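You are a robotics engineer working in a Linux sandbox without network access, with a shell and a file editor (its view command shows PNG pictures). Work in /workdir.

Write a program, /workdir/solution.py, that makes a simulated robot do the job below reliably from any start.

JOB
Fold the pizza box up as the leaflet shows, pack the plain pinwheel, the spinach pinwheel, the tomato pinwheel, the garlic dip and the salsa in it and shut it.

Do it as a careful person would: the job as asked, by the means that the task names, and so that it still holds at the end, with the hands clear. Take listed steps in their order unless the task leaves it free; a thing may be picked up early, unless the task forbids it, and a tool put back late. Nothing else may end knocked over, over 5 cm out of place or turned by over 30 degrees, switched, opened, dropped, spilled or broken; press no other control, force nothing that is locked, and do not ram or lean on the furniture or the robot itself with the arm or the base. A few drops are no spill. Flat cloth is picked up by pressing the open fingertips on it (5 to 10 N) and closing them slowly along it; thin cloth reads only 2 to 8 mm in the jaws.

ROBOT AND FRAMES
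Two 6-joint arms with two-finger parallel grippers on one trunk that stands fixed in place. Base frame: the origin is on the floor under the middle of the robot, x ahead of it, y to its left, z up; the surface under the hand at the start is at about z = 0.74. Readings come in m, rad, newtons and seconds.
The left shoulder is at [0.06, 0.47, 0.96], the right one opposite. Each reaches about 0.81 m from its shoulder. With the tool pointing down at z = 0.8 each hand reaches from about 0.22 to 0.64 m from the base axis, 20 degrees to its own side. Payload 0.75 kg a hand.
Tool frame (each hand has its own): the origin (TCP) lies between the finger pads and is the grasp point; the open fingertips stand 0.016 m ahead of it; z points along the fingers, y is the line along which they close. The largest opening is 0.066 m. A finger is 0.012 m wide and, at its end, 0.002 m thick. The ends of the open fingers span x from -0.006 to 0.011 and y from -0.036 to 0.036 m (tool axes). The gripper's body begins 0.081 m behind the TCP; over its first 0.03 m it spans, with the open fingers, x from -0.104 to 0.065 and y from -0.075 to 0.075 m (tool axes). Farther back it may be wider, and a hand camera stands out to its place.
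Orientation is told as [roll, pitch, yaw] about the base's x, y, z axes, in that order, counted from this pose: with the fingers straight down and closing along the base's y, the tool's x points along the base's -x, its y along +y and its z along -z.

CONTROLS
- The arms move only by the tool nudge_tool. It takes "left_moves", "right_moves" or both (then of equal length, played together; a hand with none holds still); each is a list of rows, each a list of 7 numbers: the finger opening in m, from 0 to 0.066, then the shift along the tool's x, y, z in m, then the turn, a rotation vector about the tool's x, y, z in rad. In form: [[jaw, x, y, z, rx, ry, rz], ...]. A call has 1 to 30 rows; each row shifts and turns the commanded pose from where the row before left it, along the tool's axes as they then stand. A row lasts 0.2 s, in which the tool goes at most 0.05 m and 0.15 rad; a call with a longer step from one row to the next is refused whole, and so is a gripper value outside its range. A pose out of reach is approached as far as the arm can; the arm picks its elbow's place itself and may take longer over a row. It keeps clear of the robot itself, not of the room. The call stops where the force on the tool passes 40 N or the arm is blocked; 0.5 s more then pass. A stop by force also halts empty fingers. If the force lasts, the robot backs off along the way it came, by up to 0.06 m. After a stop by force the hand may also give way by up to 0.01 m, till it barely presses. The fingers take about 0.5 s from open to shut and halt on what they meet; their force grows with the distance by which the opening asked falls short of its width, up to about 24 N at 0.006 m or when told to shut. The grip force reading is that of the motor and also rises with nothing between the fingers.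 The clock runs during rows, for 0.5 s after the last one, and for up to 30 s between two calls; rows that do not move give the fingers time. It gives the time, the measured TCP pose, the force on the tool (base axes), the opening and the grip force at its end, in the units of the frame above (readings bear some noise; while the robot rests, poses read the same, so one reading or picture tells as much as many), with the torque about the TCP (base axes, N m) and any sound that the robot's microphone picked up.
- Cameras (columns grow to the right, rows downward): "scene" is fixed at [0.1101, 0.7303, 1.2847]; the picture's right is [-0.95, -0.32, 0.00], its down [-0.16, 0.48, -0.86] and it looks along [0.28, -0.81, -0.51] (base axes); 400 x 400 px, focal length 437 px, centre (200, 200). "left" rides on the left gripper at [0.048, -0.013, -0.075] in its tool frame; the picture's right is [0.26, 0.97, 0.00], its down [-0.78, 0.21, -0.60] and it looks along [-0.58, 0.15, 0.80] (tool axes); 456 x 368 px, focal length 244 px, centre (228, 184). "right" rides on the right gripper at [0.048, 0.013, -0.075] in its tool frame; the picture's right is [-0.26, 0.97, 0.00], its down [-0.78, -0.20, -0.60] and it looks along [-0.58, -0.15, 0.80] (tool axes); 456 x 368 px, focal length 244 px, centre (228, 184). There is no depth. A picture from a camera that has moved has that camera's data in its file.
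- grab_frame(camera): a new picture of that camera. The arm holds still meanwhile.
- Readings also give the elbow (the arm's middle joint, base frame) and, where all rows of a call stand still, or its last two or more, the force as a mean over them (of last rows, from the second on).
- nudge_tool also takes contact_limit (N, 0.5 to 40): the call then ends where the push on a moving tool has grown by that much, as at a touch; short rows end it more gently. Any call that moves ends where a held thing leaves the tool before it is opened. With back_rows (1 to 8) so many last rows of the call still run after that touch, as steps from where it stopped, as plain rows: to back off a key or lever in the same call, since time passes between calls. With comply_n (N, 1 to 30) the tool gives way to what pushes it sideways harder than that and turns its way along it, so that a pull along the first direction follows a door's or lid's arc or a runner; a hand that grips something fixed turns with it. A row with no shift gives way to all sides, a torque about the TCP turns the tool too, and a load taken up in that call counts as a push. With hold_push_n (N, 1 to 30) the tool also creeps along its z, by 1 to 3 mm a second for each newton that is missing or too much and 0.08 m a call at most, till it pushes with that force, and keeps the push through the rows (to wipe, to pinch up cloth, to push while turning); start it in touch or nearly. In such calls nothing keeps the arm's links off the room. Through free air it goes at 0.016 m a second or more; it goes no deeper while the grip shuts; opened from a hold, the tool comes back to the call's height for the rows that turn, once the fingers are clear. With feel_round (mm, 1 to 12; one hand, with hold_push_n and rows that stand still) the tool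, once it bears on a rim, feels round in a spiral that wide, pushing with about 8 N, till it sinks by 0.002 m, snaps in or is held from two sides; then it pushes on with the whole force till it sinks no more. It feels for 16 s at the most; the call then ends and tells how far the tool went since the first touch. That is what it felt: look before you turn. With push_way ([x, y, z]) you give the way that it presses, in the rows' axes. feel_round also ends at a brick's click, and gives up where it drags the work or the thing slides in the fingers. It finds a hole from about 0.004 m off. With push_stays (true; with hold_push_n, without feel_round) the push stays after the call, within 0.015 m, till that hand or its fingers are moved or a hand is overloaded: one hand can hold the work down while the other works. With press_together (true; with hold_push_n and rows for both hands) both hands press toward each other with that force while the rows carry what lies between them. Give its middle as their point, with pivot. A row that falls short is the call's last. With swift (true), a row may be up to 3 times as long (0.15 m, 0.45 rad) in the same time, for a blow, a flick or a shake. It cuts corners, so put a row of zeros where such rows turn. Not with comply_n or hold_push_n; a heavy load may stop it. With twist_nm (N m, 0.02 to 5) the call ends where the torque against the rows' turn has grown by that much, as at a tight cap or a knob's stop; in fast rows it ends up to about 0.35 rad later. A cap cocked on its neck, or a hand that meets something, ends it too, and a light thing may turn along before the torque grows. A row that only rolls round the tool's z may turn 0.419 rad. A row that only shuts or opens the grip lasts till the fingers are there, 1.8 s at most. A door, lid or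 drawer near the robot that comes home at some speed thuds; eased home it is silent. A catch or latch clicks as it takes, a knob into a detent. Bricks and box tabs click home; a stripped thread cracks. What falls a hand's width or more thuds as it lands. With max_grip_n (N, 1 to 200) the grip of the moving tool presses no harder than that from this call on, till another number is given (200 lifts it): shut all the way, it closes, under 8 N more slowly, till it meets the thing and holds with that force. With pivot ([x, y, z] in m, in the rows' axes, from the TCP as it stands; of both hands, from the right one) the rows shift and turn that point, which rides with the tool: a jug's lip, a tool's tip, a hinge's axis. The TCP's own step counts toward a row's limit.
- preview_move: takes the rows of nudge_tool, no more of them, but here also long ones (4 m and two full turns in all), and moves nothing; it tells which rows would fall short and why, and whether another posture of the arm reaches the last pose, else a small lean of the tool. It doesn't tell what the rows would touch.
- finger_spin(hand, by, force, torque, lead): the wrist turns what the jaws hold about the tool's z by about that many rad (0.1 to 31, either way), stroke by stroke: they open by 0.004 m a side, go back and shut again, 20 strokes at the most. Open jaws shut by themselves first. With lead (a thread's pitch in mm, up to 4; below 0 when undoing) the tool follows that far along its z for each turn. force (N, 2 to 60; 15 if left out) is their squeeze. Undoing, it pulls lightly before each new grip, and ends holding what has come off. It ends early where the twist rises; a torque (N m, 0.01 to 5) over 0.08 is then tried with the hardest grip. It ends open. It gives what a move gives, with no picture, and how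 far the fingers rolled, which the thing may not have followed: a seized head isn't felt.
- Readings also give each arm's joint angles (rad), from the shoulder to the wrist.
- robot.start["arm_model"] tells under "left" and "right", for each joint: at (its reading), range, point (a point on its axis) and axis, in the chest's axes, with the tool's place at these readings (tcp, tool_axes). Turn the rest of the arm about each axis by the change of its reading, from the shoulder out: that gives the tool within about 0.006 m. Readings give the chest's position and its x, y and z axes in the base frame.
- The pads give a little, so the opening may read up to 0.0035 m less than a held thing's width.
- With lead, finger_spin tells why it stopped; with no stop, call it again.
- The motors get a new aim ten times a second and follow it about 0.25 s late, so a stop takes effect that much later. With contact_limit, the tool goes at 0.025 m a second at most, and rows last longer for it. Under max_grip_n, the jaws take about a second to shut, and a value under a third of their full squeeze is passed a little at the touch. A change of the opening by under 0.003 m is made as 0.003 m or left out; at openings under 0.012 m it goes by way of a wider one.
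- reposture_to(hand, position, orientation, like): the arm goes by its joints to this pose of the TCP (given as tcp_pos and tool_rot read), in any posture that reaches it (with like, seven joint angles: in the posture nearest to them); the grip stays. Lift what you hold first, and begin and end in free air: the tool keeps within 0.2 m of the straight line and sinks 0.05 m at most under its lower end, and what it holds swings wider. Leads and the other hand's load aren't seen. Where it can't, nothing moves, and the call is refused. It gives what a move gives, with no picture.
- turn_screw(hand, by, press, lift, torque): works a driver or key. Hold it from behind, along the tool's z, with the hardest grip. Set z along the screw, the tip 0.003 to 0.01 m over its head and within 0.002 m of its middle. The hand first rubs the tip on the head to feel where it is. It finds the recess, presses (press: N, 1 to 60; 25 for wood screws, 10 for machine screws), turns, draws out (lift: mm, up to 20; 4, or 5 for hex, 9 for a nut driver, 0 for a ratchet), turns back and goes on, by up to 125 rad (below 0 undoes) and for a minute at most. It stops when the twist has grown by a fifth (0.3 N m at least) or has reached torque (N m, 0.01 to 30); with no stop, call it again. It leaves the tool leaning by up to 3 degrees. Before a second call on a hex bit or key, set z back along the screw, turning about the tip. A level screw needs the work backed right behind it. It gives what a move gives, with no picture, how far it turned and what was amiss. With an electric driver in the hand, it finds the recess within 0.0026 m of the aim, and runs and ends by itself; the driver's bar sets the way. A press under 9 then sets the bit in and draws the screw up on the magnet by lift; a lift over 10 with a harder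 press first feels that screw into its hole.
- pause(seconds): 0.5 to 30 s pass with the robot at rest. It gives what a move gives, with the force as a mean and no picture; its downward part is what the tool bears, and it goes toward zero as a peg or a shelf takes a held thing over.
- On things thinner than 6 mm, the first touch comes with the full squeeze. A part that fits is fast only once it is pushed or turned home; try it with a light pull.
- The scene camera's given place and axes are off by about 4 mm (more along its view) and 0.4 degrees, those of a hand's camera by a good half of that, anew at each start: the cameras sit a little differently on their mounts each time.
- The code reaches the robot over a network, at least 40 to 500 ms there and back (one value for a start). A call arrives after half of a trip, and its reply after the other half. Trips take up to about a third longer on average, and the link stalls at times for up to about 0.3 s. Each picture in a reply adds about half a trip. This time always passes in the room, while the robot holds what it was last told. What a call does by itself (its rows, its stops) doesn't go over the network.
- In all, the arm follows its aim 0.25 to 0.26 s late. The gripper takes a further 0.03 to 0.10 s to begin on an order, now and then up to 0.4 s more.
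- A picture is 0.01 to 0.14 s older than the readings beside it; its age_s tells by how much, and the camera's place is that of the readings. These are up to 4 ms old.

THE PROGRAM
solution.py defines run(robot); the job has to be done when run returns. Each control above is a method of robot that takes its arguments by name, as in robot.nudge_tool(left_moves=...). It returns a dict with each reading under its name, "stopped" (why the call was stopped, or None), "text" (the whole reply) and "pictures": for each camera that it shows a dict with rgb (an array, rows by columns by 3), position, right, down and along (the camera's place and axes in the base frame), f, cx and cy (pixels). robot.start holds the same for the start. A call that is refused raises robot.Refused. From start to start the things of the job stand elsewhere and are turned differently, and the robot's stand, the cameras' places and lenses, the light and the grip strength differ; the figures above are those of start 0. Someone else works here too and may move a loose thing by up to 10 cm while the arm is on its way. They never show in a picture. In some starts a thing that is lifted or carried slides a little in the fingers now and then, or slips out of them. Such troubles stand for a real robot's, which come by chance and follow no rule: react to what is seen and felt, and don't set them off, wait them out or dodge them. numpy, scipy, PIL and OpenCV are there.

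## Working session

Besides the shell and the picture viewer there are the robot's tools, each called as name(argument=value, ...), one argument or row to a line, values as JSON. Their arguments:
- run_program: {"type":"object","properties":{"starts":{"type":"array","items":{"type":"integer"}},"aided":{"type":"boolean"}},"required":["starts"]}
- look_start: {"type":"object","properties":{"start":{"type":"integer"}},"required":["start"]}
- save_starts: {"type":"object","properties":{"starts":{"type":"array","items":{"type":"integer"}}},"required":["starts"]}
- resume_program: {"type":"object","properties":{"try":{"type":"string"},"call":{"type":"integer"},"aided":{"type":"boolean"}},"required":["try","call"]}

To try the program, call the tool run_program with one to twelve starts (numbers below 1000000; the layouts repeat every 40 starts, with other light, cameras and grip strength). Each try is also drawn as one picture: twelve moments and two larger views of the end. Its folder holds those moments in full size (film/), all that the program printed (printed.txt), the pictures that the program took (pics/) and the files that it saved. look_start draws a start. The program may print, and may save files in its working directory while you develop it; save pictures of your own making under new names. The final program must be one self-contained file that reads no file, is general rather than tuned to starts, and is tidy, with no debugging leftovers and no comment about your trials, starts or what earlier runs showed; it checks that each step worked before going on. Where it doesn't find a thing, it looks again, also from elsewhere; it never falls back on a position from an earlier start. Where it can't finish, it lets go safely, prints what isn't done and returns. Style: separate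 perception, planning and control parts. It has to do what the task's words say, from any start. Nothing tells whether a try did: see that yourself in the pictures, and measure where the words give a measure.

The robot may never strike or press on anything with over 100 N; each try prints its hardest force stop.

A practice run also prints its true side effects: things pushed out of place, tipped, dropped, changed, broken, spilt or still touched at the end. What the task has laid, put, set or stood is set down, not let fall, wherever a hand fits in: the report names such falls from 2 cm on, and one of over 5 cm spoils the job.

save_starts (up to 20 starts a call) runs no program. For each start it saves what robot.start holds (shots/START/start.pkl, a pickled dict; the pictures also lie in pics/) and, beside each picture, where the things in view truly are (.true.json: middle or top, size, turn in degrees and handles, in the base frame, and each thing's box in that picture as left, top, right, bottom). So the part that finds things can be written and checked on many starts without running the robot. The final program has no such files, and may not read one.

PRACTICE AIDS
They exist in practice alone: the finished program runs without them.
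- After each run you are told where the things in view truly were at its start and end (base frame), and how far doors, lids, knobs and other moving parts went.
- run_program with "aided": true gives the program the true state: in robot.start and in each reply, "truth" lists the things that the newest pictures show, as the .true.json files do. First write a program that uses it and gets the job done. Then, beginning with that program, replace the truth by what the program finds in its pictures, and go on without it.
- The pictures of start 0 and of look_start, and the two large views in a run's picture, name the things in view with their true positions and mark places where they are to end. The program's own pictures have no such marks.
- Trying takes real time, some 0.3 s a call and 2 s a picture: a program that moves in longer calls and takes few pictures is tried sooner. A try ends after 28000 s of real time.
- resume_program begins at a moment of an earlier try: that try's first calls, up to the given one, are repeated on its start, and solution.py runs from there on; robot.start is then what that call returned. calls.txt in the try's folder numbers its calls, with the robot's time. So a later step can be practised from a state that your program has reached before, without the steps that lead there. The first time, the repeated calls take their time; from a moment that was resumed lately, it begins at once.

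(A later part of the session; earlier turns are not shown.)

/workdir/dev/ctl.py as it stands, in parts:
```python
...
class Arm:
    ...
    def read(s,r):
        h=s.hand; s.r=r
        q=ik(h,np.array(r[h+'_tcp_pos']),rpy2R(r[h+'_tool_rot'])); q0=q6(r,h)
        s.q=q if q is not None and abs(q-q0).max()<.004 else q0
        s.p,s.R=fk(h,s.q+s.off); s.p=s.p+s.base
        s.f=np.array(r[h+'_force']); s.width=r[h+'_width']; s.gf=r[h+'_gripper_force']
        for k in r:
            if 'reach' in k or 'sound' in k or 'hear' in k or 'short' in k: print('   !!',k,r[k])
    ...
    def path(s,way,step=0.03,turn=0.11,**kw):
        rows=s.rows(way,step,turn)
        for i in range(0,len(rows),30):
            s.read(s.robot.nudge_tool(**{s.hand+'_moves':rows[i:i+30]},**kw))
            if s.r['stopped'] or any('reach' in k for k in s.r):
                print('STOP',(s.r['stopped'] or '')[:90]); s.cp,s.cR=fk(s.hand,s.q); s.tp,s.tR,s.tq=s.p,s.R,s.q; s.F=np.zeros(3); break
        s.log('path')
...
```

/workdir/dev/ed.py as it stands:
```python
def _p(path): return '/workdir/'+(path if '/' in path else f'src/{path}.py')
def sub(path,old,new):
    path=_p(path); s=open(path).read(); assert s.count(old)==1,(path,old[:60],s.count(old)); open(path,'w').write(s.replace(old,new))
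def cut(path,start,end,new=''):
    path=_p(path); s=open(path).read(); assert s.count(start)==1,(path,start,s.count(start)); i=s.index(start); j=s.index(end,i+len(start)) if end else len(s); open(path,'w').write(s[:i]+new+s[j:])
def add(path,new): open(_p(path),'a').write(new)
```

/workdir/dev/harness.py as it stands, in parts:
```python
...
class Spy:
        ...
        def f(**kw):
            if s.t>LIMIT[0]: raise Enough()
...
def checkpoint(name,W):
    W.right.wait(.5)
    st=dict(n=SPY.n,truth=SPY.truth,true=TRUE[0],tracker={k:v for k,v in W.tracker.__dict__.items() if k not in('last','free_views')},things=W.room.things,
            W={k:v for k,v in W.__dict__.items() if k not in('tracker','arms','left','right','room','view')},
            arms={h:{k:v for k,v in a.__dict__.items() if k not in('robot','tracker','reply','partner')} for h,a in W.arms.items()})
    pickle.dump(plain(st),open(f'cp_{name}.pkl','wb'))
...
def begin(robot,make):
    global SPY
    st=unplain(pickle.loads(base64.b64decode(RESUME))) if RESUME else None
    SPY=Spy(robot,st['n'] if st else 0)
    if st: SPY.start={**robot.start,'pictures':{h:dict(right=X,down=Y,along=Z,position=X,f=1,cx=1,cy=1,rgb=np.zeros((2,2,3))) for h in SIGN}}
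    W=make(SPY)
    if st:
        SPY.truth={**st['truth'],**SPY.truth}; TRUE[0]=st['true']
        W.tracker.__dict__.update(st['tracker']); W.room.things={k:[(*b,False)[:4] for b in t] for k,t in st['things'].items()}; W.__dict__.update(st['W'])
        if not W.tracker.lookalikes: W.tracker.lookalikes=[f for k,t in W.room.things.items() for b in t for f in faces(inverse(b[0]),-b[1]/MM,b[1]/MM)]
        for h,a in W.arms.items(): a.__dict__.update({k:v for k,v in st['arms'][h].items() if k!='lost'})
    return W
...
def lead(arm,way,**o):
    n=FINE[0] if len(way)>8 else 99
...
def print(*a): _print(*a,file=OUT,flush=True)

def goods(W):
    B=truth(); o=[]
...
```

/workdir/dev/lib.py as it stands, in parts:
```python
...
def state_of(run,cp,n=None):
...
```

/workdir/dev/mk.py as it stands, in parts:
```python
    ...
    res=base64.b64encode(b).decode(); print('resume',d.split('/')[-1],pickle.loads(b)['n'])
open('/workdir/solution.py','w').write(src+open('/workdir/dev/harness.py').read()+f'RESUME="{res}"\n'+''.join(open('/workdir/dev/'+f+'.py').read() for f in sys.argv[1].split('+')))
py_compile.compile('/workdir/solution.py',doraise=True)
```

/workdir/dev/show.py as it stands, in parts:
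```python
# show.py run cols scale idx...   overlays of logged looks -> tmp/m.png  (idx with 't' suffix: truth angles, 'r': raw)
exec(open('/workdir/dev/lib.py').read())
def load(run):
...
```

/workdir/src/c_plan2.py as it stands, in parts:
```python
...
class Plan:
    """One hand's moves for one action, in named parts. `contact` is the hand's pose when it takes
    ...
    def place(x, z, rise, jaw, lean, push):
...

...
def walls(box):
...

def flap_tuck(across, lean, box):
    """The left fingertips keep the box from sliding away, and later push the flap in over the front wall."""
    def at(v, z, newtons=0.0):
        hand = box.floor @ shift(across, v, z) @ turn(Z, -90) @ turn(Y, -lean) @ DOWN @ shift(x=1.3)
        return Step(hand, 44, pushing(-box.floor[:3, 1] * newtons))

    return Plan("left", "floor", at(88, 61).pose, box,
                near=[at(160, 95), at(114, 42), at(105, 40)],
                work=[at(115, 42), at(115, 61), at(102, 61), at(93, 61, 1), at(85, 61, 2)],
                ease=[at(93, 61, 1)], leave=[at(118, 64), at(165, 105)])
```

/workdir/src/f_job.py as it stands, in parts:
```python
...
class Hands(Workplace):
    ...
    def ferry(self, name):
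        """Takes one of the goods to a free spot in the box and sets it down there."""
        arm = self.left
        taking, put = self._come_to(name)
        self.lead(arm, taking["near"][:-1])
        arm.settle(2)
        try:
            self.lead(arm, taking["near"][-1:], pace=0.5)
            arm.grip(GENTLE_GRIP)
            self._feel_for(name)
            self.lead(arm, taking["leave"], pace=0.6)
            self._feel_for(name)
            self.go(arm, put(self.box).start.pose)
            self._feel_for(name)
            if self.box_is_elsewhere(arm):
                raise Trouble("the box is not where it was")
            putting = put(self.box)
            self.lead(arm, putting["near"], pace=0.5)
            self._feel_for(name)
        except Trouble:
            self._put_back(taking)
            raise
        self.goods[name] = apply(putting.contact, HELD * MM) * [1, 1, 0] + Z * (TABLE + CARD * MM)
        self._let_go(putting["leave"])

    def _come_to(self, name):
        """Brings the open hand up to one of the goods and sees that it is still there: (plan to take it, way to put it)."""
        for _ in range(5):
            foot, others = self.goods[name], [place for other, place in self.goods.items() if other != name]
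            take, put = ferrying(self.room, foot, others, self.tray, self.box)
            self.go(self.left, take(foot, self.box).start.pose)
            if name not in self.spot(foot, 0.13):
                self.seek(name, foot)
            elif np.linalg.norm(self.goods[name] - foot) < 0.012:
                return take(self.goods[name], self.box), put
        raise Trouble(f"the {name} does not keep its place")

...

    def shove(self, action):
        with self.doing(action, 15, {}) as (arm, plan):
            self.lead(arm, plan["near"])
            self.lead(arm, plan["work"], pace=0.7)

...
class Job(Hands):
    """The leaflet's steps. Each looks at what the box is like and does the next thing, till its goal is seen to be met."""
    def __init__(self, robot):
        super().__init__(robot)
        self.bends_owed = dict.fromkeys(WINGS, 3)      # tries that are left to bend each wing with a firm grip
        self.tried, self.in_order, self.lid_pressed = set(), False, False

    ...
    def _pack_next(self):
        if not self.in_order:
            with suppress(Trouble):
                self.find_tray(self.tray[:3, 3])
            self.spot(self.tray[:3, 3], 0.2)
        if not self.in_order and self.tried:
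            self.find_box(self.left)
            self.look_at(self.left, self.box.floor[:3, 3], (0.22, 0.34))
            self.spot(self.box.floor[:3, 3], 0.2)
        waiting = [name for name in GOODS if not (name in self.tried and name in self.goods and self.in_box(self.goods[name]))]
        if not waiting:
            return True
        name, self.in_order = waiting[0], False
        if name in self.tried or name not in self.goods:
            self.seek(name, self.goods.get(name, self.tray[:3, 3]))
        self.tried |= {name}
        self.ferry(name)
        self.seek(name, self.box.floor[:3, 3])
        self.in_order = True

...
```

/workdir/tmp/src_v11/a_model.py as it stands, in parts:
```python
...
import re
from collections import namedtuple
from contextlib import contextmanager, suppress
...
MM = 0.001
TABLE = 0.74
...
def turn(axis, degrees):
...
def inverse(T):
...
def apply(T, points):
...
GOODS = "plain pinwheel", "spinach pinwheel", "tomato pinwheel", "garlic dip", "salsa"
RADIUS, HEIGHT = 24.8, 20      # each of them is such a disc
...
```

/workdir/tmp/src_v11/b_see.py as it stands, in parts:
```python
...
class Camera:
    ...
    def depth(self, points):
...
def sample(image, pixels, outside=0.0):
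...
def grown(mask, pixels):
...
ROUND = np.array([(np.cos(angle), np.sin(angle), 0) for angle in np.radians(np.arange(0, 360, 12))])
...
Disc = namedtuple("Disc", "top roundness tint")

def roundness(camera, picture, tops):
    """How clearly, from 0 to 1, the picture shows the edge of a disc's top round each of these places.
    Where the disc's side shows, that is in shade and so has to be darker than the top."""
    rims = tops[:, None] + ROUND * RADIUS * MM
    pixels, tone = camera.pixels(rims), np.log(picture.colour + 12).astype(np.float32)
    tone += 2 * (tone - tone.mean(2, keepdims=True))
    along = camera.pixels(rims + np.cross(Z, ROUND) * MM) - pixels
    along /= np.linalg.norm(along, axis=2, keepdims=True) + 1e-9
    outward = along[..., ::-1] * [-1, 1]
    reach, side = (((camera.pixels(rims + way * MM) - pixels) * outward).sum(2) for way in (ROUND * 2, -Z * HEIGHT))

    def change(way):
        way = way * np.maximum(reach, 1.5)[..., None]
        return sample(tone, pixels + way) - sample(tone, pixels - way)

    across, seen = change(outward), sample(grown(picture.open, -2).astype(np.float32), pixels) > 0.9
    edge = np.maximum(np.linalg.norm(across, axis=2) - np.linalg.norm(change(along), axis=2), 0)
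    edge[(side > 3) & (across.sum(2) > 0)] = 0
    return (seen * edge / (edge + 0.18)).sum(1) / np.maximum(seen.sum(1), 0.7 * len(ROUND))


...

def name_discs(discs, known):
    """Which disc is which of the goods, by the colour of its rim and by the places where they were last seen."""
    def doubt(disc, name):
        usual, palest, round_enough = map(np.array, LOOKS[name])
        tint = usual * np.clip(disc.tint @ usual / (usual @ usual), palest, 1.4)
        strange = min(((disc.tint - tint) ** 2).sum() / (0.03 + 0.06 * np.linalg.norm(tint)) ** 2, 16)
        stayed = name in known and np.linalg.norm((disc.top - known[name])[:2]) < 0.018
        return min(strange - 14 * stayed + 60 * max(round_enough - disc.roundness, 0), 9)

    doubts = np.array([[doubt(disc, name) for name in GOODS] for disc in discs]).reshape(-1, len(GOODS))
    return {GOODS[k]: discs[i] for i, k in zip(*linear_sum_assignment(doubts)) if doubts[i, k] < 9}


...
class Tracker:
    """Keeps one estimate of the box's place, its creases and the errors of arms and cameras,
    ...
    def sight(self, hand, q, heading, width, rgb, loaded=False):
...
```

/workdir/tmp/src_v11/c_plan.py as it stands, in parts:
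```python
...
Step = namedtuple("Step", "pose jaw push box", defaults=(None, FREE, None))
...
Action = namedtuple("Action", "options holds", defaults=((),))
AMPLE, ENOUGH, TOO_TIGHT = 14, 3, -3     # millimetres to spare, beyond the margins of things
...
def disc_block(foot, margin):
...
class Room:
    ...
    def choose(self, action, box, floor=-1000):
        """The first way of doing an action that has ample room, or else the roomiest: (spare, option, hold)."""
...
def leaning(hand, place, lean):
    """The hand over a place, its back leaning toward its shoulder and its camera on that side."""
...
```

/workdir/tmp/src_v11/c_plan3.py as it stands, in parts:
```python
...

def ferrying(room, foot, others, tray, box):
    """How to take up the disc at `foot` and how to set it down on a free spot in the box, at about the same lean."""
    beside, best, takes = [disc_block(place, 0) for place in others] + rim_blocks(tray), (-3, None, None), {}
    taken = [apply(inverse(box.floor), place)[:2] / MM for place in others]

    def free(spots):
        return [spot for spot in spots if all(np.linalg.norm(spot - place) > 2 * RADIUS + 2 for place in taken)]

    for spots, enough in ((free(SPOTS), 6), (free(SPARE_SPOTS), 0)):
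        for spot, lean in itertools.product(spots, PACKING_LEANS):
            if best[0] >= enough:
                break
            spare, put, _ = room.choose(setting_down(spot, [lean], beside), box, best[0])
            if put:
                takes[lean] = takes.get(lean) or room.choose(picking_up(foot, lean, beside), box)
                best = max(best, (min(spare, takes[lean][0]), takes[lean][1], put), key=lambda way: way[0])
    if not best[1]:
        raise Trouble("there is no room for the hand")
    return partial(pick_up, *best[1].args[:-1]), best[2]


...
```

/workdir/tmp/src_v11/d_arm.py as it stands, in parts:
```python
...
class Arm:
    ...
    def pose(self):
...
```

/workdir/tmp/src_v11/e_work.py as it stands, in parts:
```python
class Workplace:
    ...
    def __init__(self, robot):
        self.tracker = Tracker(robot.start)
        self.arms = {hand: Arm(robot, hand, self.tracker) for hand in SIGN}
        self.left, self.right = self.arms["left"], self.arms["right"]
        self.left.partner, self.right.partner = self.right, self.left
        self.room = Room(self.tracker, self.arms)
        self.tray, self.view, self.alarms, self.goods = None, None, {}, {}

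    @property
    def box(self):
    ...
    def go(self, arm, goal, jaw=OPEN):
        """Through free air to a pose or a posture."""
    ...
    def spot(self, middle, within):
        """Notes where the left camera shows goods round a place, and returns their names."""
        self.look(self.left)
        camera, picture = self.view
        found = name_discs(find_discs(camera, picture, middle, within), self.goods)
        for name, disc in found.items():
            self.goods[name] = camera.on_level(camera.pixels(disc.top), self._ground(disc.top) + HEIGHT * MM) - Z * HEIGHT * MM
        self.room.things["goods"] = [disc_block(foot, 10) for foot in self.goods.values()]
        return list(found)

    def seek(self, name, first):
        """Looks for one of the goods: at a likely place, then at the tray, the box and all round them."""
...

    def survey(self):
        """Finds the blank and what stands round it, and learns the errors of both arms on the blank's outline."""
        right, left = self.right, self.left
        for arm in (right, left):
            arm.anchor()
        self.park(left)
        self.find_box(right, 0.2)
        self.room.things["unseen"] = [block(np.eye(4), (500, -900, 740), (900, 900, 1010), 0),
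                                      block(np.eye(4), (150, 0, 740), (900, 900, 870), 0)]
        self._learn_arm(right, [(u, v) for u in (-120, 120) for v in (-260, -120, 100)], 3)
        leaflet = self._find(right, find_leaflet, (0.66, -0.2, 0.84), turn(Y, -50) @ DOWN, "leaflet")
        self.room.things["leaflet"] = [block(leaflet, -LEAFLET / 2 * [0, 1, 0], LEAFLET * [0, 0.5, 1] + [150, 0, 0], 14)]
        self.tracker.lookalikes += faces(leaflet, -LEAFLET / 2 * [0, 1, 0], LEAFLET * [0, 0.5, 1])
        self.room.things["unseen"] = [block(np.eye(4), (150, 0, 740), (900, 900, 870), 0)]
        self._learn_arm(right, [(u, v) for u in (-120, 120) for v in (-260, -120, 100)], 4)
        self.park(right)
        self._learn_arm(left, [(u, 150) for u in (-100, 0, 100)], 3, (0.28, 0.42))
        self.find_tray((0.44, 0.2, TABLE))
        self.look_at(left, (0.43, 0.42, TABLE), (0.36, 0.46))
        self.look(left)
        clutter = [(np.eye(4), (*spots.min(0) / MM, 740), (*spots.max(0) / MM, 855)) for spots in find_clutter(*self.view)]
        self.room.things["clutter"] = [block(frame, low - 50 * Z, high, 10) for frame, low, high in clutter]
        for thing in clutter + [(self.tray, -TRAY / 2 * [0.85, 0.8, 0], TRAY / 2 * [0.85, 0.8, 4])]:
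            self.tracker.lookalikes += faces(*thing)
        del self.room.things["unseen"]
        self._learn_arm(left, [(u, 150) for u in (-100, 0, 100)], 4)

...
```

View /workdir/tmp/m.png

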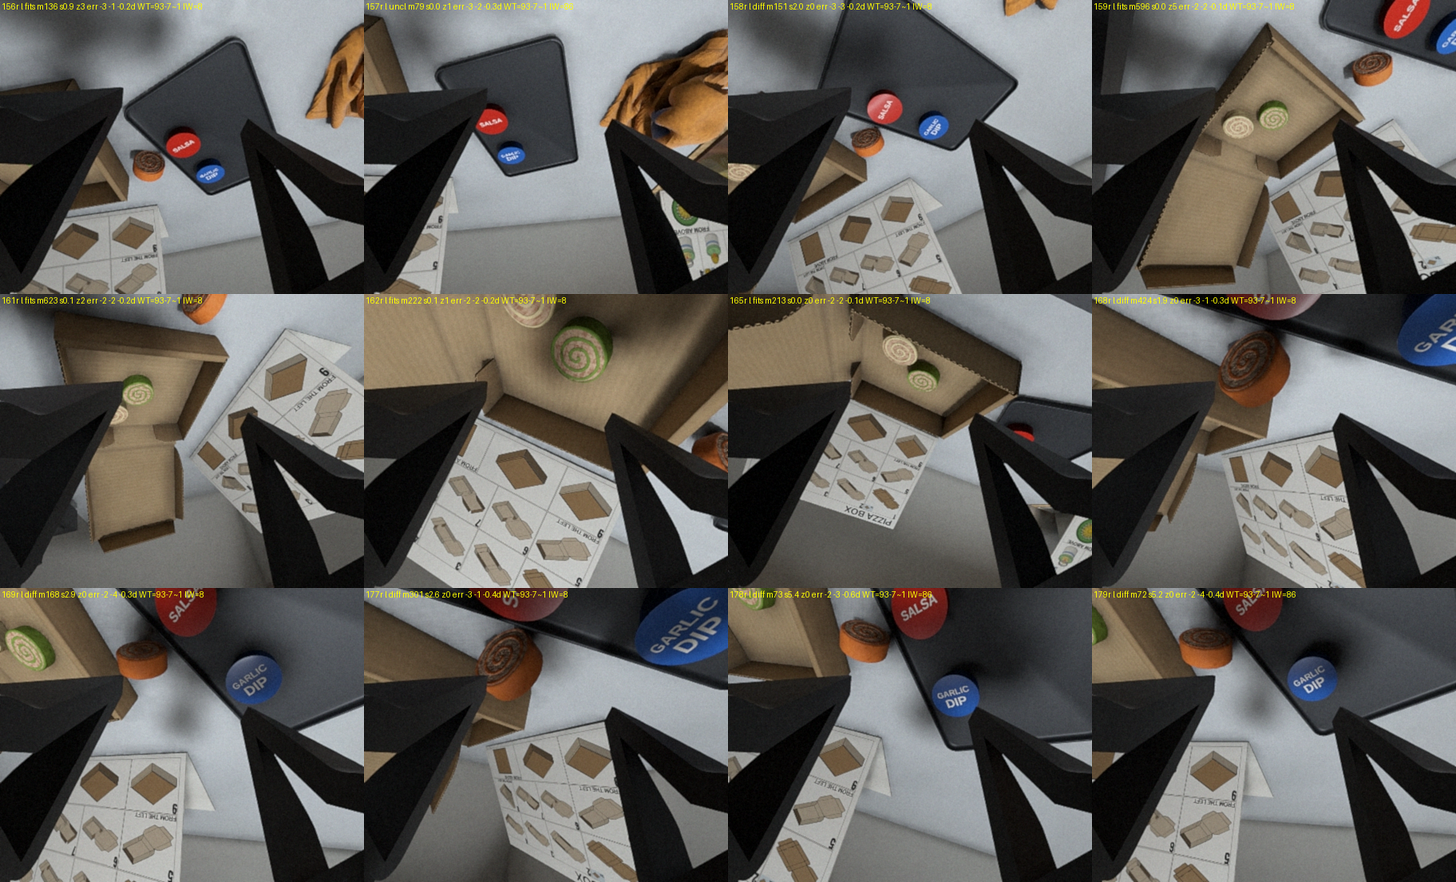

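```bash
cd /workdir && cp -r src tmp/src_v11b && cat > tmp/e14.py <<'EOF'
import sys; sys.path.insert(0,'/workdir/dev')
from ed import *
cut('b_see','def roundness(camera, picture, tops):','def name_discs(','''def roundness(camera, picture, tops, facing=np.eye(4)):
    """How clearly, from 0 to 1, the picture shows the edge of a disc's face round each of these places.
    Where the side of a lying disc shows, that is in shade and so has to be darker than the top."""
    ring, normal = apply(facing, ROUND), facing[:3, 2]
    rims = tops[:, None] + ring * RADIUS * MM
    pixels, tone = camera.pixels(rims), np.log(picture.colour + 12).astype(np.float32)
    tone += 2 * (tone - tone.mean(2, keepdims=True))
    along = camera.pixels(rims + np.cross(normal, ring) * MM) - pixels
    along /= np.linalg.norm(along, axis=2, keepdims=True) + 1e-9
    outward = along[..., ::-1] * [-1, 1]
    reach, side = (((camera.pixels(rims + way * MM) - pixels) * outward).sum(2) for way in (ring * 2, -Z * HEIGHT * normal[2]))

    def change(way):
        way = way * np.maximum(reach, 1.5)[..., None]
        return sample(tone, pixels + way) - sample(tone, pixels - way)

    across, seen = change(outward), sample(grown(picture.open, -2).astype(np.float32), pixels) > 0.9
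    edge = np.maximum(np.linalg.norm(across, axis=2) - np.linalg.norm(change(along), axis=2), 0)
    edge[(side > 3) & (across.sum(2) > 0)] = 0
    return (seen * edge / (edge + 0.18)).sum(1) / np.maximum(seen.sum(1), 0.7 * len(ROUND))


def level_grid(place, half, pitch, height):
    offsets = np.arange(-half, half + pitch / 2, pitch)
    return np.stack(np.meshgrid(place[0] + offsets, place[1] + offsets, TABLE + height * MM), -1).reshape(-1, 3)


def shown(camera, picture, points):
    return (sample(picture.open.astype(np.float32), camera.pixels(points)) > 0.5) & (camera.depth(points) > 0.06)


def find_discs(camera, picture, middle, within):
    """The round things of the goods' size that lie on the table, the tray or the box's floor near a place."""
    tops, discs = level_grid(middle, within, 4 * MM, HEIGHT + 3), []
    tops = tops[shown(camera, picture, tops)]
    scores = roundness(camera, picture, tops)
    while len(discs) < 9 and scores.max(initial=0) > 0.33:
        fine = level_grid(tops[scores.argmax()], 5 * MM, MM, HEIGHT + 3)
        fine_scores = roundness(camera, picture, fine)
        top = np.average(fine, 0, np.exp(40 * fine_scores))
        scores[np.linalg.norm(tops - top, axis=1) < 1.7 * RADIUS * MM] = 0
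        rim = top + np.r_[0.86 * ROUND, 0.93 * ROUND] * RADIUS * MM
        rim = rim[shown(camera, picture, rim)]
        if len(rim):
            colour = np.median(sample(picture.colour, camera.pixels(rim)), axis=0)
            discs.append(Disc(top, fine_scores.max(), -np.diff(np.log(colour + 6))))
    return discs


def find_on_edge(views, middle, within, lying):
    """The face of a disc that stands on its edge near a place, as a pose with z out of it; None unless
    two views agree on one. `lying` are the places of other discs."""
    def agreed(places, facing):
        scores = np.zeros((len(views), len(places)))
        for row, (camera, picture) in zip(scores, views):
            rays = camera.place[:3, 3] - places
            faced = shown(camera, picture, places) & (rays @ facing[:3, 2] > 0.35 * np.linalg.norm(rays, axis=1))
            row[faced] = roundness(camera, picture, places[faced], facing)
        scores = np.sort(scores, 0)[-2]
        return scores.max(), pose(position=places[scores.argmax()]) @ facing

    places = level_grid(middle, within, 4 * MM, RADIUS + 2)
    for other in lying:
        places = places[np.linalg.norm((places - other)[:, :2], axis=1) > 1.2 * RADIUS * MM]
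    upright = [turn(Z, heading) @ turn(Y, 90) for heading in range(0, 360, 15)]
    score, face = max((agreed(places, facing) for facing in upright), key=lambda found: found[0])
    return score, face


''')
EOF
python3 tmp/e14.py && cat > tmp/t_edge.py <<'EOF'
exec(open('/workdir/dev/show.py').read().split("if __name__")[0])
def views_of(run,ks):
    d,L=load(run); out=[]
    for k in ks(L):
        l=L[k]; tr=Tracker.__new__(Tracker); tr.mount,tr.lens,tr.white,tr.free_views={l['cam']:l['mount']},{l['cam']:l['lens']},{l['cam']:l['white']},{}
        tr.rival={}; tr.lookalikes=l['alike']; tr.state,tr.covariance=l['fit'].copy() if 'fits' in l['tag'] else l['x'].copy(),l['P'].copy()
        si=tr.sight(*l['args'],l['pic']['rgb']); out.append((k,(tr.camera(si.hand,si.q,si.heading),si.picture),l['truth']))
    return out
if __name__=='__main__':
    V=views_of('75_134',lambda L:range(154,182)); tr={}
    for v in V: tr.update(v[2])
    lying=[np.array(tr[n]['centre']) for n in GOODS if 'tomato' not in n]; print(tr['tomato pinwheel'])
    for i in range(1,len(V),2):
        t=time.time(); s,f=find_on_edge([v[1] for v in V[max(0,i-3):i+1]],np.array([.42,.05,0]),.2,lying)
        print(V[i][0],'%.2f'%s,f[:2,3]*1e3,'%.0f'%np.degrees(np.arctan2(f[1,2],f[0,2])),'%.1fs'%(time.time()-t))
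EOF
python3 tmp/t_edge.py
```

```text
{'name': 'tomato pinwheel', 'centre': [0.443, 0.064, 0.765], 'size': [0.05, 0.05, 0.02], 'yaw': 61.0, 'tilt': 90, 'foot_top_z': [0.737, 0.793]}
155 0.61 [448.  62.] 150 1.2s
157 0.61 [448.  62.] 150 2.3s
159 0.68 [428.  66.] 150 2.2s
161 0.66 [432.  70.] 150 2.0s
163 0.49 [448.  58.] 150 1.5s
165 0.59 [448.  62.] 180 1.6s
167 0.72 [432.  66.] 150 2.0s
169 0.65 [448.  58.] 150 2.0s
171 0.61 [432.  66.] 150 2.1s
173 0.55 [448.  58.] 150 1.7s
175 0.47 [316.  26.] 75 1.5s
177 0.55 [428.  62.] 150 1.9s
179 0.62 [432.  70.] 150 1.9s
181 0.62 [448.  58.] 150 2.0s
```

```bash
cd /workdir && cat > tmp/t_edge2.py <<'EOF'
exec(open('/workdir/tmp/t_edge.py').read().split("if __name__")[0])
import multiprocessing as mp
def one(run):
    V=views_of(run,lambda L:[k for k,l in enumerate(L) if 'discs' in l]); out=[]
    for i in range(3,len(V),3):
        W=V[i-3:i+1]; lying=[np.array(t['centre']) for v in W for n,t in v[2].items() if n in GOODS]
        s,f=find_on_edge([v[1] for v in W],np.array([.40,.05,0]),.2,lying); out.append('%.2f'%s+('(%.0f,%.0f)'%tuple(f[:2,3]*1e3) if s>.45 else ''))
    return run+' '+' '.join(out)
with mp.Pool(2) as P:
    for l in P.imap(one,['75_%d'%k for k in (127,135,124,126,128,130,131,139)]+['69_%d'%k for k in (80,82,85,96,89,93,98)]): print(l,flush=True)
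EOF
python3 tmp/t_edge2.py
```

```text
Traceback (most recent call last):
  File "/workdir/tmp/t_edge2.py", line 1, in <module>
    exec(open('/workdir/tmp/t_edge.py').read().split("if __name__")[0])
    ~~~~^^^^^^^^^^^^^^^^^^^^^^^^^^^^^^^^^^^^^^^^^^^^^^^^^^^^^^^^^^^^^^^
  File "<string>", line 1
    exec(open('/workdir/dev/show.py').read().split("
                                                   ^
SyntaxError: unterminated string literal (detected at line 1)
```

```bash
cd /workdir && sed -i '1s/.*/exec(open("\/workdir\/tmp\/t_edge.py").read().rsplit("if __name__",1)[0])/' tmp/t_edge2.py && python3 tmp/t_edge2.py
```

```text
75_127 0.36 0.50(468,-26) 0.55(472,-34)
75_135 0.56(456,-70) 0.42 0.43 0.50(456,-142)
75_124 0.36 0.43 0.36
75_126 0.43 0.50(476,-106) 0.54(400,186)
75_128 0.48(476,-150) 0.50(476,-150) 0.55(476,-150)
75_130 0.29 0.55(460,-26) 0.51(464,-82)
75_131 0.47(472,-150) 0.50(472,-150) 0.48(472,-150)
75_139 0.48(296,-22) 0.43 0.51(484,-142)
69_80 0.46(472,-58) 0.48(468,-42) 0.46(472,-74)
69_82 0.38 0.55(468,-30) 0.53(464,-42)
69_85 0.40 0.53(472,-146) 0.43 0.35 0.51(468,-110)
69_96 0.35 0.50(472,-54) 0.47(472,-106)
69_89 0.45(472,-26) 0.49(472,-50) 0.52(472,-130)
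69_93 0.62(456,62) 0.50(468,-134) 0.50(468,-150) 0.50(448,-14)
69_98 0.46(312,14) 0.49(468,-130) 0.48(468,-58)
```

```bash
cd /workdir && cat > tmp/e15.py <<'EOF'
import sys; sys.path.insert(0,'/workdir/dev')
from ed import *
cut('b_see','def find_on_edge(views, middle, within, lying):','def name_discs(','''def find_on_edge(views, places):
    """The face of a disc that stands on its edge at one of these places, as a pose with z out of it;
    None unless three views agree on one."""
    def agreed(facing):
        scores = np.zeros((len(views) + 2, len(places)))
        for row, (camera, picture) in zip(scores, views):
            rays = camera.place[:3, 3] - places
            faced = shown(camera, picture, places) & (rays @ facing[:3, 2] > 0.35 * np.linalg.norm(rays, axis=1))
            row[faced] = roundness(camera, picture, places[faced], facing)
        scores = np.sort(scores, 0)[-3]
        return scores.max(), pose(position=places[scores.argmax()]) @ facing

    score, face = max((agreed(turn(Z, heading) @ turn(Y, 90)) for heading in range(0, 360, 15)), key=lambda found: found[0])
    return score, face


''')
EOF
python3 tmp/e15.py && cat > tmp/t_edge3.py <<'EOF'
exec(open("/workdir/tmp/t_edge.py").read().rsplit("if __name__",1)[0])
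import multiprocessing as mp
def cand(floor,lying):
    places=level_grid(np.array([.41,.06,0]),.24,4*MM,RADIUS+2); u,v,_=apply(inverse(floor),places).T/MM
    ok=(np.maximum(abs(u),abs(v))<80)|(abs(u)>112)|(v>116)
    for o in lying: ok&=np.linalg.norm((places-o)[:,:2],axis=1)>.032
    return places[ok]
def one(run):
    d,L=load(run); bad=run=='75_134'
    V=views_of(run,lambda L:range(154,207) if bad else [k for k,l in enumerate(L) if 'discs' in l]); out=[]
    for i in range(7,len(V),4):
        W=V[i-7:i+1]; lying=[np.array(t['centre']) for v in W for n,t in v[2].items() if n in GOODS and t['tilt']<60]
        s,f=find_on_edge([v[1] for v in W],cand(L[V[i][0]]['floor'],lying)); out.append('%.2f'%s+('(%.0f,%.0f,%.0f)'%(*f[:2,3]*1e3,np.degrees(np.arctan2(f[1,2],f[0,2]))) if s>.42 else ''))
    return run+' '+' '.join(out)
with mp.Pool(2) as P:
    for l in P.imap(one,['75_%d'%k for k in (134,127,135,124,126,128,130,131,139)]+['69_%d'%k for k in (80,82,85,96,89,93,98)]): print(l,flush=True)
EOF
python3 tmp/t_edge3.py
```

```text
75_134 0.66(430,68,150) 0.63(434,68,150) 0.64(434,68,150) 0.62(446,60,150) 0.51(446,60,150) 0.59(446,60,150) 0.60(446,60,150) 0.58(434,72,150) 0.68(430,64,150) 0.68(430,64,150) 0.64(434,68,150) 0.67(434,68,150)
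75_127 0.28 0.27
75_135 0.37 0.35
75_124 0.27 0.33
75_126 0.32
75_128 0.36
75_130 0.32
75_131 0.34
75_139 0.30 0.35
69_80 0.35
69_82 0.30 0.31
69_85 0.33 0.33 0.29
69_96 0.35 0.45(618,-84,135)
69_89 0.34
69_93 0.38 0.37
69_98 0.37
```

```bash
cd /workdir && cat > tmp/e16.py <<'EOF'
import sys; sys.path.insert(0,'/workdir/dev')
from ed import *
sub('b_see','''key=lambda found: found[0])
    return score, face
''','''key=lambda found: found[0])
    return face if score > 0.47 else None
''')
sub('a_model','from collections import namedtuple','from collections import Counter, deque, namedtuple')
sub('c_plan2','def flap_tuck(','''def topple(face, heading, lean, beside, box):
    """The left fingertips push over a disc that stands on its edge, so that this face comes to lie on top."""
    def at(out, up=0):
        place = face[:3, 3] + (face[:3, 2] * out + Z * (11 + up)) * MM
        return Step(pose(position=place) @ turn(Z, heading) @ pose(leaning("left", place, lean)[:3, :3]), 0)

    return Plan("left", "floor", at(0).pose, box, beside + walls(box),
                near=[at(38, 70), at(38), at(0), at(-28)], leave=[at(-28, 70)])


def flap_tuck(''')
sub('c_plan3','def ferrying(','''def toppling(face, others):
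    return Action([partial(topple, face, heading, lean, [disc_block(place, 0) for place in others])
                   for lean in PACKING_LEANS for heading in (0, -30, 30)])


def ferrying(''')
sub('e_work','''        self.tray, self.view, self.alarms, self.goods = None, None, {}, {}
''','''        self.tray, self.view, self.alarms = None, None, {}
        self.goods, self.views_of_goods = {}, deque(maxlen=12)
''')
sub('e_work','''        camera, picture = self.view
        found =''','''        self.views_of_goods.append(self.view)
        camera, picture = self.view
        found =''')
sub('e_work','    def survey(self):','''    def others(self, name):
        return [place for other, place in self.goods.items() if other != name]

    def on_edge(self, name):
        """The face of one of the goods, if the latest pictures show it standing on its edge."""
        places = level_grid((self.tray + self.box.floor)[:3, 3] / 2, 0.26, 4 * MM, RADIUS + 2)
        u, v, _ = apply(inverse(self.box.floor), places).T / MM
        free = (np.maximum(np.abs(u), np.abs(v)) < 80) | (np.abs(u) > 112) | (v > 116)
        for other in self.others(name):
            free &= np.linalg.norm((places - other)[:, :2], axis=1) > 32 * MM
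        return find_on_edge(self.views_of_goods, places[free])

    def survey(self):''')
sub('f_job','''            foot, others = self.goods[name], [place for other, place in self.goods.items() if other != name]
            take, put = ferrying(self.room, foot, others, self.tray, self.box)
''','''            foot = self.goods[name]
            take, put = ferrying(self.room, foot, self.others(name), self.tray, self.box)
''')
sub('f_job','''        taking, put = self._come_to(name)
''','''        taking, put = self._come_to(name)
        self.views_of_goods.clear()
''')
sub('f_job','    def shove(self, action):','''    def lay_flat(self, name):
        """Pushes one of the goods over if it has come to stand on its edge."""
        face = self.on_edge(name)
        if face is not None:
            _, option, _ = self.room.choose(toppling(face, self.others(name)), self.box, TOO_TIGHT)
            if option:
                plan = option(self.box)
                self.go(self.left, plan.start.pose, 0)
                self.views_of_goods.clear()
                self.lead(self.left, plan["near"] + plan["leave"], pace=0.5)

    def shove(self, action):''')
sub('f_job','self.tried, self.in_order, self.lid_pressed = set(), False, False','self.tried, self.in_order, self.lid_pressed = Counter(), False, False')
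sub('f_job','''        if name in self.tried or name not in self.goods:
            self.seek(name, self.goods.get(name, self.tray[:3, 3]))
        self.tried |= {name}
''','''        self.tried[name] += 1
        if self.tried[name] > 2:
            self.lay_flat(name)
        if self.tried[name] > 1 or name not in self.goods:
            self.seek(name, self.goods.get(name, self.tray[:3, 3]))
''')
sub('dev/harness.py',"'room','view')}","'room','view','views_of_goods')}")
sub('dev/harness.py',"W.__dict__.update(st['W'])","W.__dict__.update(st['W']); W.tried=Counter(W.tried)")
EOF
python3 tmp/e16.py && cat > tmp/t_edge4.py <<'EOF'
exec(open("/workdir/tmp/t_edge.py").read().rsplit("if __name__",1)[0])
tr,room,st=state_of('75_134','f',722); d,L=load('75_134')
W=Job.__new__(Job); W.__dict__.update(st['W']); W.tracker,W.room=tr,room
V=views_of('75_134',lambda L:[k for k,l in enumerate(L) if 'discs' in l and l['n']<780]); T={}
for v in V: T.update(v[2])
W.goods={n:np.array(T[n]['centre'])-Z*.01 for n in GOODS}; W.views_of_goods=deque([v[1] for v in V],maxlen=12)
t=time.time(); f=W.on_edge('tomato pinwheel'); print(f*1e3,time.time()-t)
sp,o,_=room.choose(toppling(f,W.others('tomato pinwheel')),W.box,TOO_TIGHT); print(sp,o and o.args[1:3])
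EOF
python3 tmp/t_edge4.py; cp -r src tmp/src_v12; python3 dev/mk.py h5
```

```text
[[   -0.   -500.   -866.    430.9]
 [    0.   -866.    500.     66.7]
 [-1000.      0.      0.    766.8]
 [    0.      0.      0.   1000. ]] 6.932192325592041
14 (0, 30)
```

run_program(
  starts=[20,21,22,23,24,25,26,27,177,161,163,174],
  aided=true,
)

```text
start 20: the program ran to its end; ended at 1814 s after 701 calls; force stops 1, the hardest at 40 N; side effects: none; picture: runs/076_start20/film.png
truly, at the start (base frame, m): pizza box middle [0.363, -0.015, 0.741], turned 179.0 degrees; plain pinwheel middle [0.45, 0.248, 0.754], turned 78.0 degrees; pizza box inside top [0.362, -0.017, 0.743], turned 179.0 degrees; spinach pinwheel middle [0.534, 0.231, 0.754], turned 148.0 degrees; tomato pinwheel middle [0.617, 0.214, 0.754], turned -142.0 degrees; garlic dip middle [0.506, 0.32, 0.754], turned -102.0 degrees; salsa middle [0.594, 0.302, 0.754], turned -102.0 degrees; small orange t-shirt middle [0.472, 0.518, 0.772], its own corners (two of the hem, then the upper outer ends) [[0.551, 0.523, 0.741], [0.479, 0.515, 0.741], [0.423, 0.617, 0.741], [0.527, 0.441, 0.741]], the middle of its top edge [0.388, 0.541, 0.745], 20% lying open; pizza box right side middle [0.241, -0.013, 0.741], turned to -0.0 degrees (shut 90.0, open 0.0); black serving tray middle [0.542, 0.271, 0.746], turned -102.0 degrees; pizza box right back ear middle [0.239, -0.139, 0.741], turned to 0.0 degrees (shut 90.0, open 0.0); pizza box back wall middle [0.36, -0.141, 0.741], turned to -0.0 degrees (shut 90.0, open 0.0); pizza box right front ear middle [0.244, 0.114, 0.741], turned to -0.0 degrees (shut 90.0, open 0.0); pizza box inner wall middle [0.366, 0.166, 0.741], turned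 to 0.0 degrees (shut 90.0, open 0.0); pizza box front wall middle [0.365, 0.111, 0.741], turned to -0.0 degrees (shut 90.0, open 0.0); pizza box wall top middle [0.365, 0.139, 0.741], turned to -0.0 degrees (shut 90.0, open 0.0)
truly, at the end (base frame, m): pizza box middle [0.372, -0.095, 0.741], turned -180.0 degrees; plain pinwheel middle [0.409, -0.128, 0.753], turned -6.0 degrees; pizza box inside top [0.372, -0.096, 0.743], turned -180.0 degrees; spinach pinwheel middle [0.329, -0.131, 0.753], turned 108.0 degrees; tomato pinwheel middle [0.366, -0.087, 0.753], turned -155.0 degrees; garlic dip middle [0.409, -0.05, 0.753], turned 119.0 degrees; salsa middle [0.329, -0.046, 0.753], turned 138.0 degrees; small orange t-shirt middle [0.472, 0.518, 0.772], its own corners (two of the hem, then the upper outer ends) [[0.551, 0.523, 0.741], [0.479, 0.515, 0.741], [0.423, 0.617, 0.741], [0.527, 0.441, 0.741]], the middle of its top edge [0.388, 0.541, 0.745], 20% lying open
truly, parts that move: pizza box right side turns from 90 (shut) to 0 (open) degrees: -0 at the start, -0.1 to 143.7 on the way, 89.6 at the end; pizza box right back ear turns from 90 (shut) to 0 (open) degrees: 0 at the start, -19.5 to 144.6 on the way, 89.5 at the end; pizza box back wall turns from 90 (shut) to 0 (open) degrees: -0 at the start, -2.9 to 90.5 on the way, 87.5 at the end; pizza box right front ear turns from 90 (shut) to 0 (open) degrees: -0 at the start, -17.2 to 145.2 on the way, 89.6 at the end; pizza box inner wall turns from 90 (shut) to 0 (open) degrees: 0 at the start, 0 to 109.5 on the way, 87.3 at the end; pizza box front wall turns from 90 (shut) to 0 (open) degrees: -0 at the start, -0 to 92.9 on the way, 89.4 at the end; pizza box wall top turns from 90 (shut) to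 0 (open) degrees: -0 at the start, -0 to 96.8 on the way, 91.8 at the end; pizza box left side turns from 90 (shut) to 0 (open) degrees: 0 at the start, 0 to 145.6 on the way, 89.6 at the end

start 21: the program ran to its end; ended at 1771 s after 681 calls; force stops 0; side effects: none; picture: runs/076_start21/film.png
truly, at the start (base frame, m): pizza box middle [0.436, -0.096, 0.741], turned 178.0 degrees; plain pinwheel middle [0.453, 0.198, 0.754], turned 87.0 degrees; pizza box inside top [0.435, -0.098, 0.743], turned 178.0 degrees; spinach pinwheel middle [0.538, 0.194, 0.754], turned 157.0 degrees; tomato pinwheel middle [0.623, 0.189, 0.754], turned -133.0 degrees; garlic dip middle [0.497, 0.278, 0.754], turned -93.0 degrees; salsa middle [0.587, 0.273, 0.754], turned -93.0 degrees; pizza box right side middle [0.314, -0.091, 0.741], turned to 0.0 degrees (shut 90.0, open 0.0); pizza box right front ear middle [0.32, 0.036, 0.741], turned to -0.0 degrees (shut 90.0, open 0.0); pizza box front wall middle [0.441, 0.03, 0.741], turned to -0.0 degrees (shut 90.0, open 0.0); pizza box wall top middle [0.442, 0.058, 0.741], turned to -0.0 degrees (shut 90.0, open 0.0); pizza box inner wall middle [0.443, 0.085, 0.741], turned to 0.0 degrees (shut 90.0, open 0.0); pizza box right back ear middle [0.309, -0.216, 0.741], turned to 0.0 degrees (shut 90.0, open 0.0); pizza box back wall middle [0.43, -0.222, 0.741], turned to -0.0 degrees (shut 90.0, open 0.0); pizza box left side middle [0.557, -0.101, 0.741], turned to 0.0 degrees (shut 90.0, open 0.0); black serving tray middle [0.54, 0.235, 0.746], turned -93.0 degrees
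truly, at the end (base frame, m): pizza box middle [0.378, -0.103, 0.741], turned 179.0 degrees; plain pinwheel middle [0.417, -0.138, 0.753], turned 87.0 degrees; pizza box inside top [0.378, -0.104, 0.743], turned 179.0 degrees; spinach pinwheel middle [0.334, -0.139, 0.753], turned 121.0 degrees; tomato pinwheel middle [0.375, -0.095, 0.753], turned -168.0 degrees; garlic dip middle [0.419, -0.058, 0.753], turned 119.0 degrees; salsa middle [0.337, -0.053, 0.753], turned -109.0 degrees; small orange t-shirt middle [0.522, 0.468, 0.772], its own corners (two of the hem, then the upper outer ends) [[0.601, 0.473, 0.741], [0.529, 0.465, 0.741], [0.472, 0.567, 0.741], [0.577, 0.392, 0.741]], the middle of its top edge [0.438, 0.491, 0.745], 20% lying open
truly, parts that move: pizza box right side turns from 90 (shut) to 0 (open) degrees: 0 at the start, -0.1 to 142.9 on the way, 89.6 at the end; pizza box right front ear turns from 90 (shut) to 0 (open) degrees: -0 at the start, -14.5 to 144.6 on the way, 89.6 at the end; pizza box front wall turns from 90 (shut) to 0 (open) degrees: -0 at the start, -0 to 92.8 on the way, 89.4 at the end; pizza box wall top turns from 90 (shut) to 0 (open) degrees: -0 at the start, -0.1 to 96.9 on the way, 93.6 at the end; pizza box inner wall turns from 90 (shut) to 0 (open) degrees: 0 at the start, 0 to 106.9 on the way, 85.6 at the end; pizza box right back ear turns from 90 (shut) to 0 (open) degrees: 0 at the start, -17.1 to 148.5 on the way, 89.4 at the end; pizza box back wall turns from 90 (shut) to 0 (open) degrees: -0 at the start, -8.7 to 90.5 on the way, 87.8 at the end; pizza box left side turns from 90 (shut) to 0 (open) degrees: 0 at the start, -0.1 to 141 on the way, 89.6 at the end

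start 22: the program ran to its end; ended at 1848 s after 682 calls; force stops 0; side effects: none; picture: runs/076_start22/film.png
truly, at the start (base frame, m): pizza box middle [0.439, -0.201, 0.741], turned 158.0 degrees; plain pinwheel middle [0.348, 0.103, 0.754], turned 80.0 degrees; pizza box inside top [0.439, -0.202, 0.743], turned 158.0 degrees; spinach pinwheel middle [0.432, 0.088, 0.754], turned 150.0 degrees; tomato pinwheel middle [0.515, 0.073, 0.754], turned -140.0 degrees; garlic dip middle [0.402, 0.176, 0.754], turned -100.0 degrees; salsa middle [0.49, 0.161, 0.754], turned -100.0 degrees; black serving tray middle [0.439, 0.128, 0.746], turned -100.0 degrees; pizza box right front ear middle [0.376, -0.037, 0.741], turned to -0.0 degrees (shut 90.0, open 0.0); pizza box right side middle [0.327, -0.154, 0.741], turned to 0.0 degrees (shut 90.0, open 0.0); pizza box inner wall middle [0.509, -0.033, 0.741], turned to 0.0 degrees (shut 90.0, open 0.0); pizza box right back ear middle [0.279, -0.271, 0.741], turned to 0.0 degrees (shut 90.0, open 0.0); pizza box wall top middle [0.498, -0.058, 0.741], turned to -0.0 degrees (shut 90.0, open 0.0); pizza box front wall middle [0.487, -0.084, 0.741], turned to -0.0 degrees (shut 90.0, open 0.0); small orange t-shirt middle [0.472, 0.368, 0.772], its own corners (two of the hem, then the upper outer ends) [[0.551, 0.373, 0.741], [0.479, 0.365, 0.741], [0.423, 0.467, 0.741], [0.527, 0.292, 0.741]], the middle of its top edge [0.388, 0.391, 0.745], 20% lying open; pizza box back wall middle [0.391, -0.317, 0.741], turned to -0.0 degrees (shut 90.0, open 0.0)
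truly, at the end (base frame, m): pizza box middle [0.374, -0.079, 0.741], turned -174.0 degrees; plain pinwheel middle [0.416, -0.108, 0.753], turned 149.0 degrees; pizza box inside top [0.374, -0.081, 0.743], turned -174.0 degrees; spinach pinwheel middle [0.336, -0.121, 0.753], turned 129.0 degrees; tomato pinwheel middle [0.366, -0.074, 0.753], turned -162.0 degrees; garlic dip middle [0.409, -0.032, 0.753], turned 144.0 degrees; salsa middle [0.33, -0.035, 0.753], turned 132.0 degrees; small orange t-shirt middle [0.472, 0.368, 0.772], its own corners (two of the hem, then the upper outer ends) [[0.551, 0.373, 0.741], [0.479, 0.365, 0.741], [0.423, 0.467, 0.741], [0.527, 0.292, 0.741]], the middle of its top edge [0.388, 0.391, 0.745], 20% lying open
truly, parts that move: pizza box right front ear turns from 90 (shut) to 0 (open) degrees: -0 at the start, -13.1 to 144.8 on the way, 89.6 at the end; pizza box right side turns from 90 (shut) to 0 (open) degrees: 0 at the start, -0.1 to 142.2 on the way, 89.6 at the end; pizza box inner wall turns from 90 (shut) to 0 (open) degrees: 0 at the start, 0 to 100.2 on the way, 87.9 at the end; pizza box right back ear turns from 90 (shut) to 0 (open) degrees: 0 at the start, -15.4 to 143.9 on the way, 89.4 at the end; pizza box wall top turns from 90 (shut) to 0 (open) degrees: -0 at the start, -0 to 96.6 on the way, 91.3 at the end; pizza box front wall turns from 90 (shut) to 0 (open) degrees: -0 at the start, -0 to 92.5 on the way, 89.4 at the end; pizza box back wall turns from 90 (shut) to 0 (open) degrees: -0 at the start, -5.6 to 90.5 on the way, 87.5 at the end; pizza box right lid wing turns from 90 (shut) to 0 (open) degrees: 0 at the start, 0 to 145.1 on the way, 87.9 at the end

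start 23: the program ran to its end; ended at 1569 s after 645 calls; force stops 0; side effects: none; picture: runs/076_start23/film.png
truly, at the start (base frame, m): pizza box middle [0.397, -0.121, 0.741], turned 150.0 degrees; plain pinwheel middle [0.563, 0.263, 0.754], turned -94.0 degrees; pizza box inside top [0.396, -0.123, 0.743], turned 150.0 degrees; spinach pinwheel middle [0.478, 0.269, 0.754], turned -24.0 degrees; tomato pinwheel middle [0.393, 0.275, 0.754], turned 46.0 degrees; garlic dip middle [0.517, 0.184, 0.754], turned 86.0 degrees; salsa middle [0.427, 0.191, 0.754], turned 86.0 degrees; pizza box right side middle [0.292, -0.061, 0.741], turned to 0.0 degrees (shut 90.0, open 0.0); pizza box right front ear middle [0.355, 0.05, 0.741], turned to -0.0 degrees (shut 90.0, open 0.0); small orange t-shirt middle [0.422, 0.468, 0.772], its own corners (two of the hem, then the upper outer ends) [[0.501, 0.473, 0.741], [0.429, 0.465, 0.741], [0.372, 0.567, 0.741], [0.477, 0.392, 0.741]], the middle of its top edge [0.338, 0.491, 0.745], 20% lying open; pizza box front wall middle [0.46, -0.011, 0.741], turned to -0.0 degrees (shut 90.0, open 0.0); pizza box right back ear middle [0.23, -0.17, 0.741], turned to 0.0 degrees (shut 90.0, open 0.0); pizza box wall top middle [0.474, 0.013, 0.741], turned to -0.0 degrees (shut 90.0, open 0.0); pizza box back wall middle [0.335, -0.231, 0.741], turned to -0.0 degrees (shut 90.0, open 0.0); black serving tray middle [0.475, 0.228, 0.746], turned 86.0 degrees; pizza box inner wall middle [0.487, 0.037, 0.741], turned to 0.0 degrees (shut 90.0, open 0.0)
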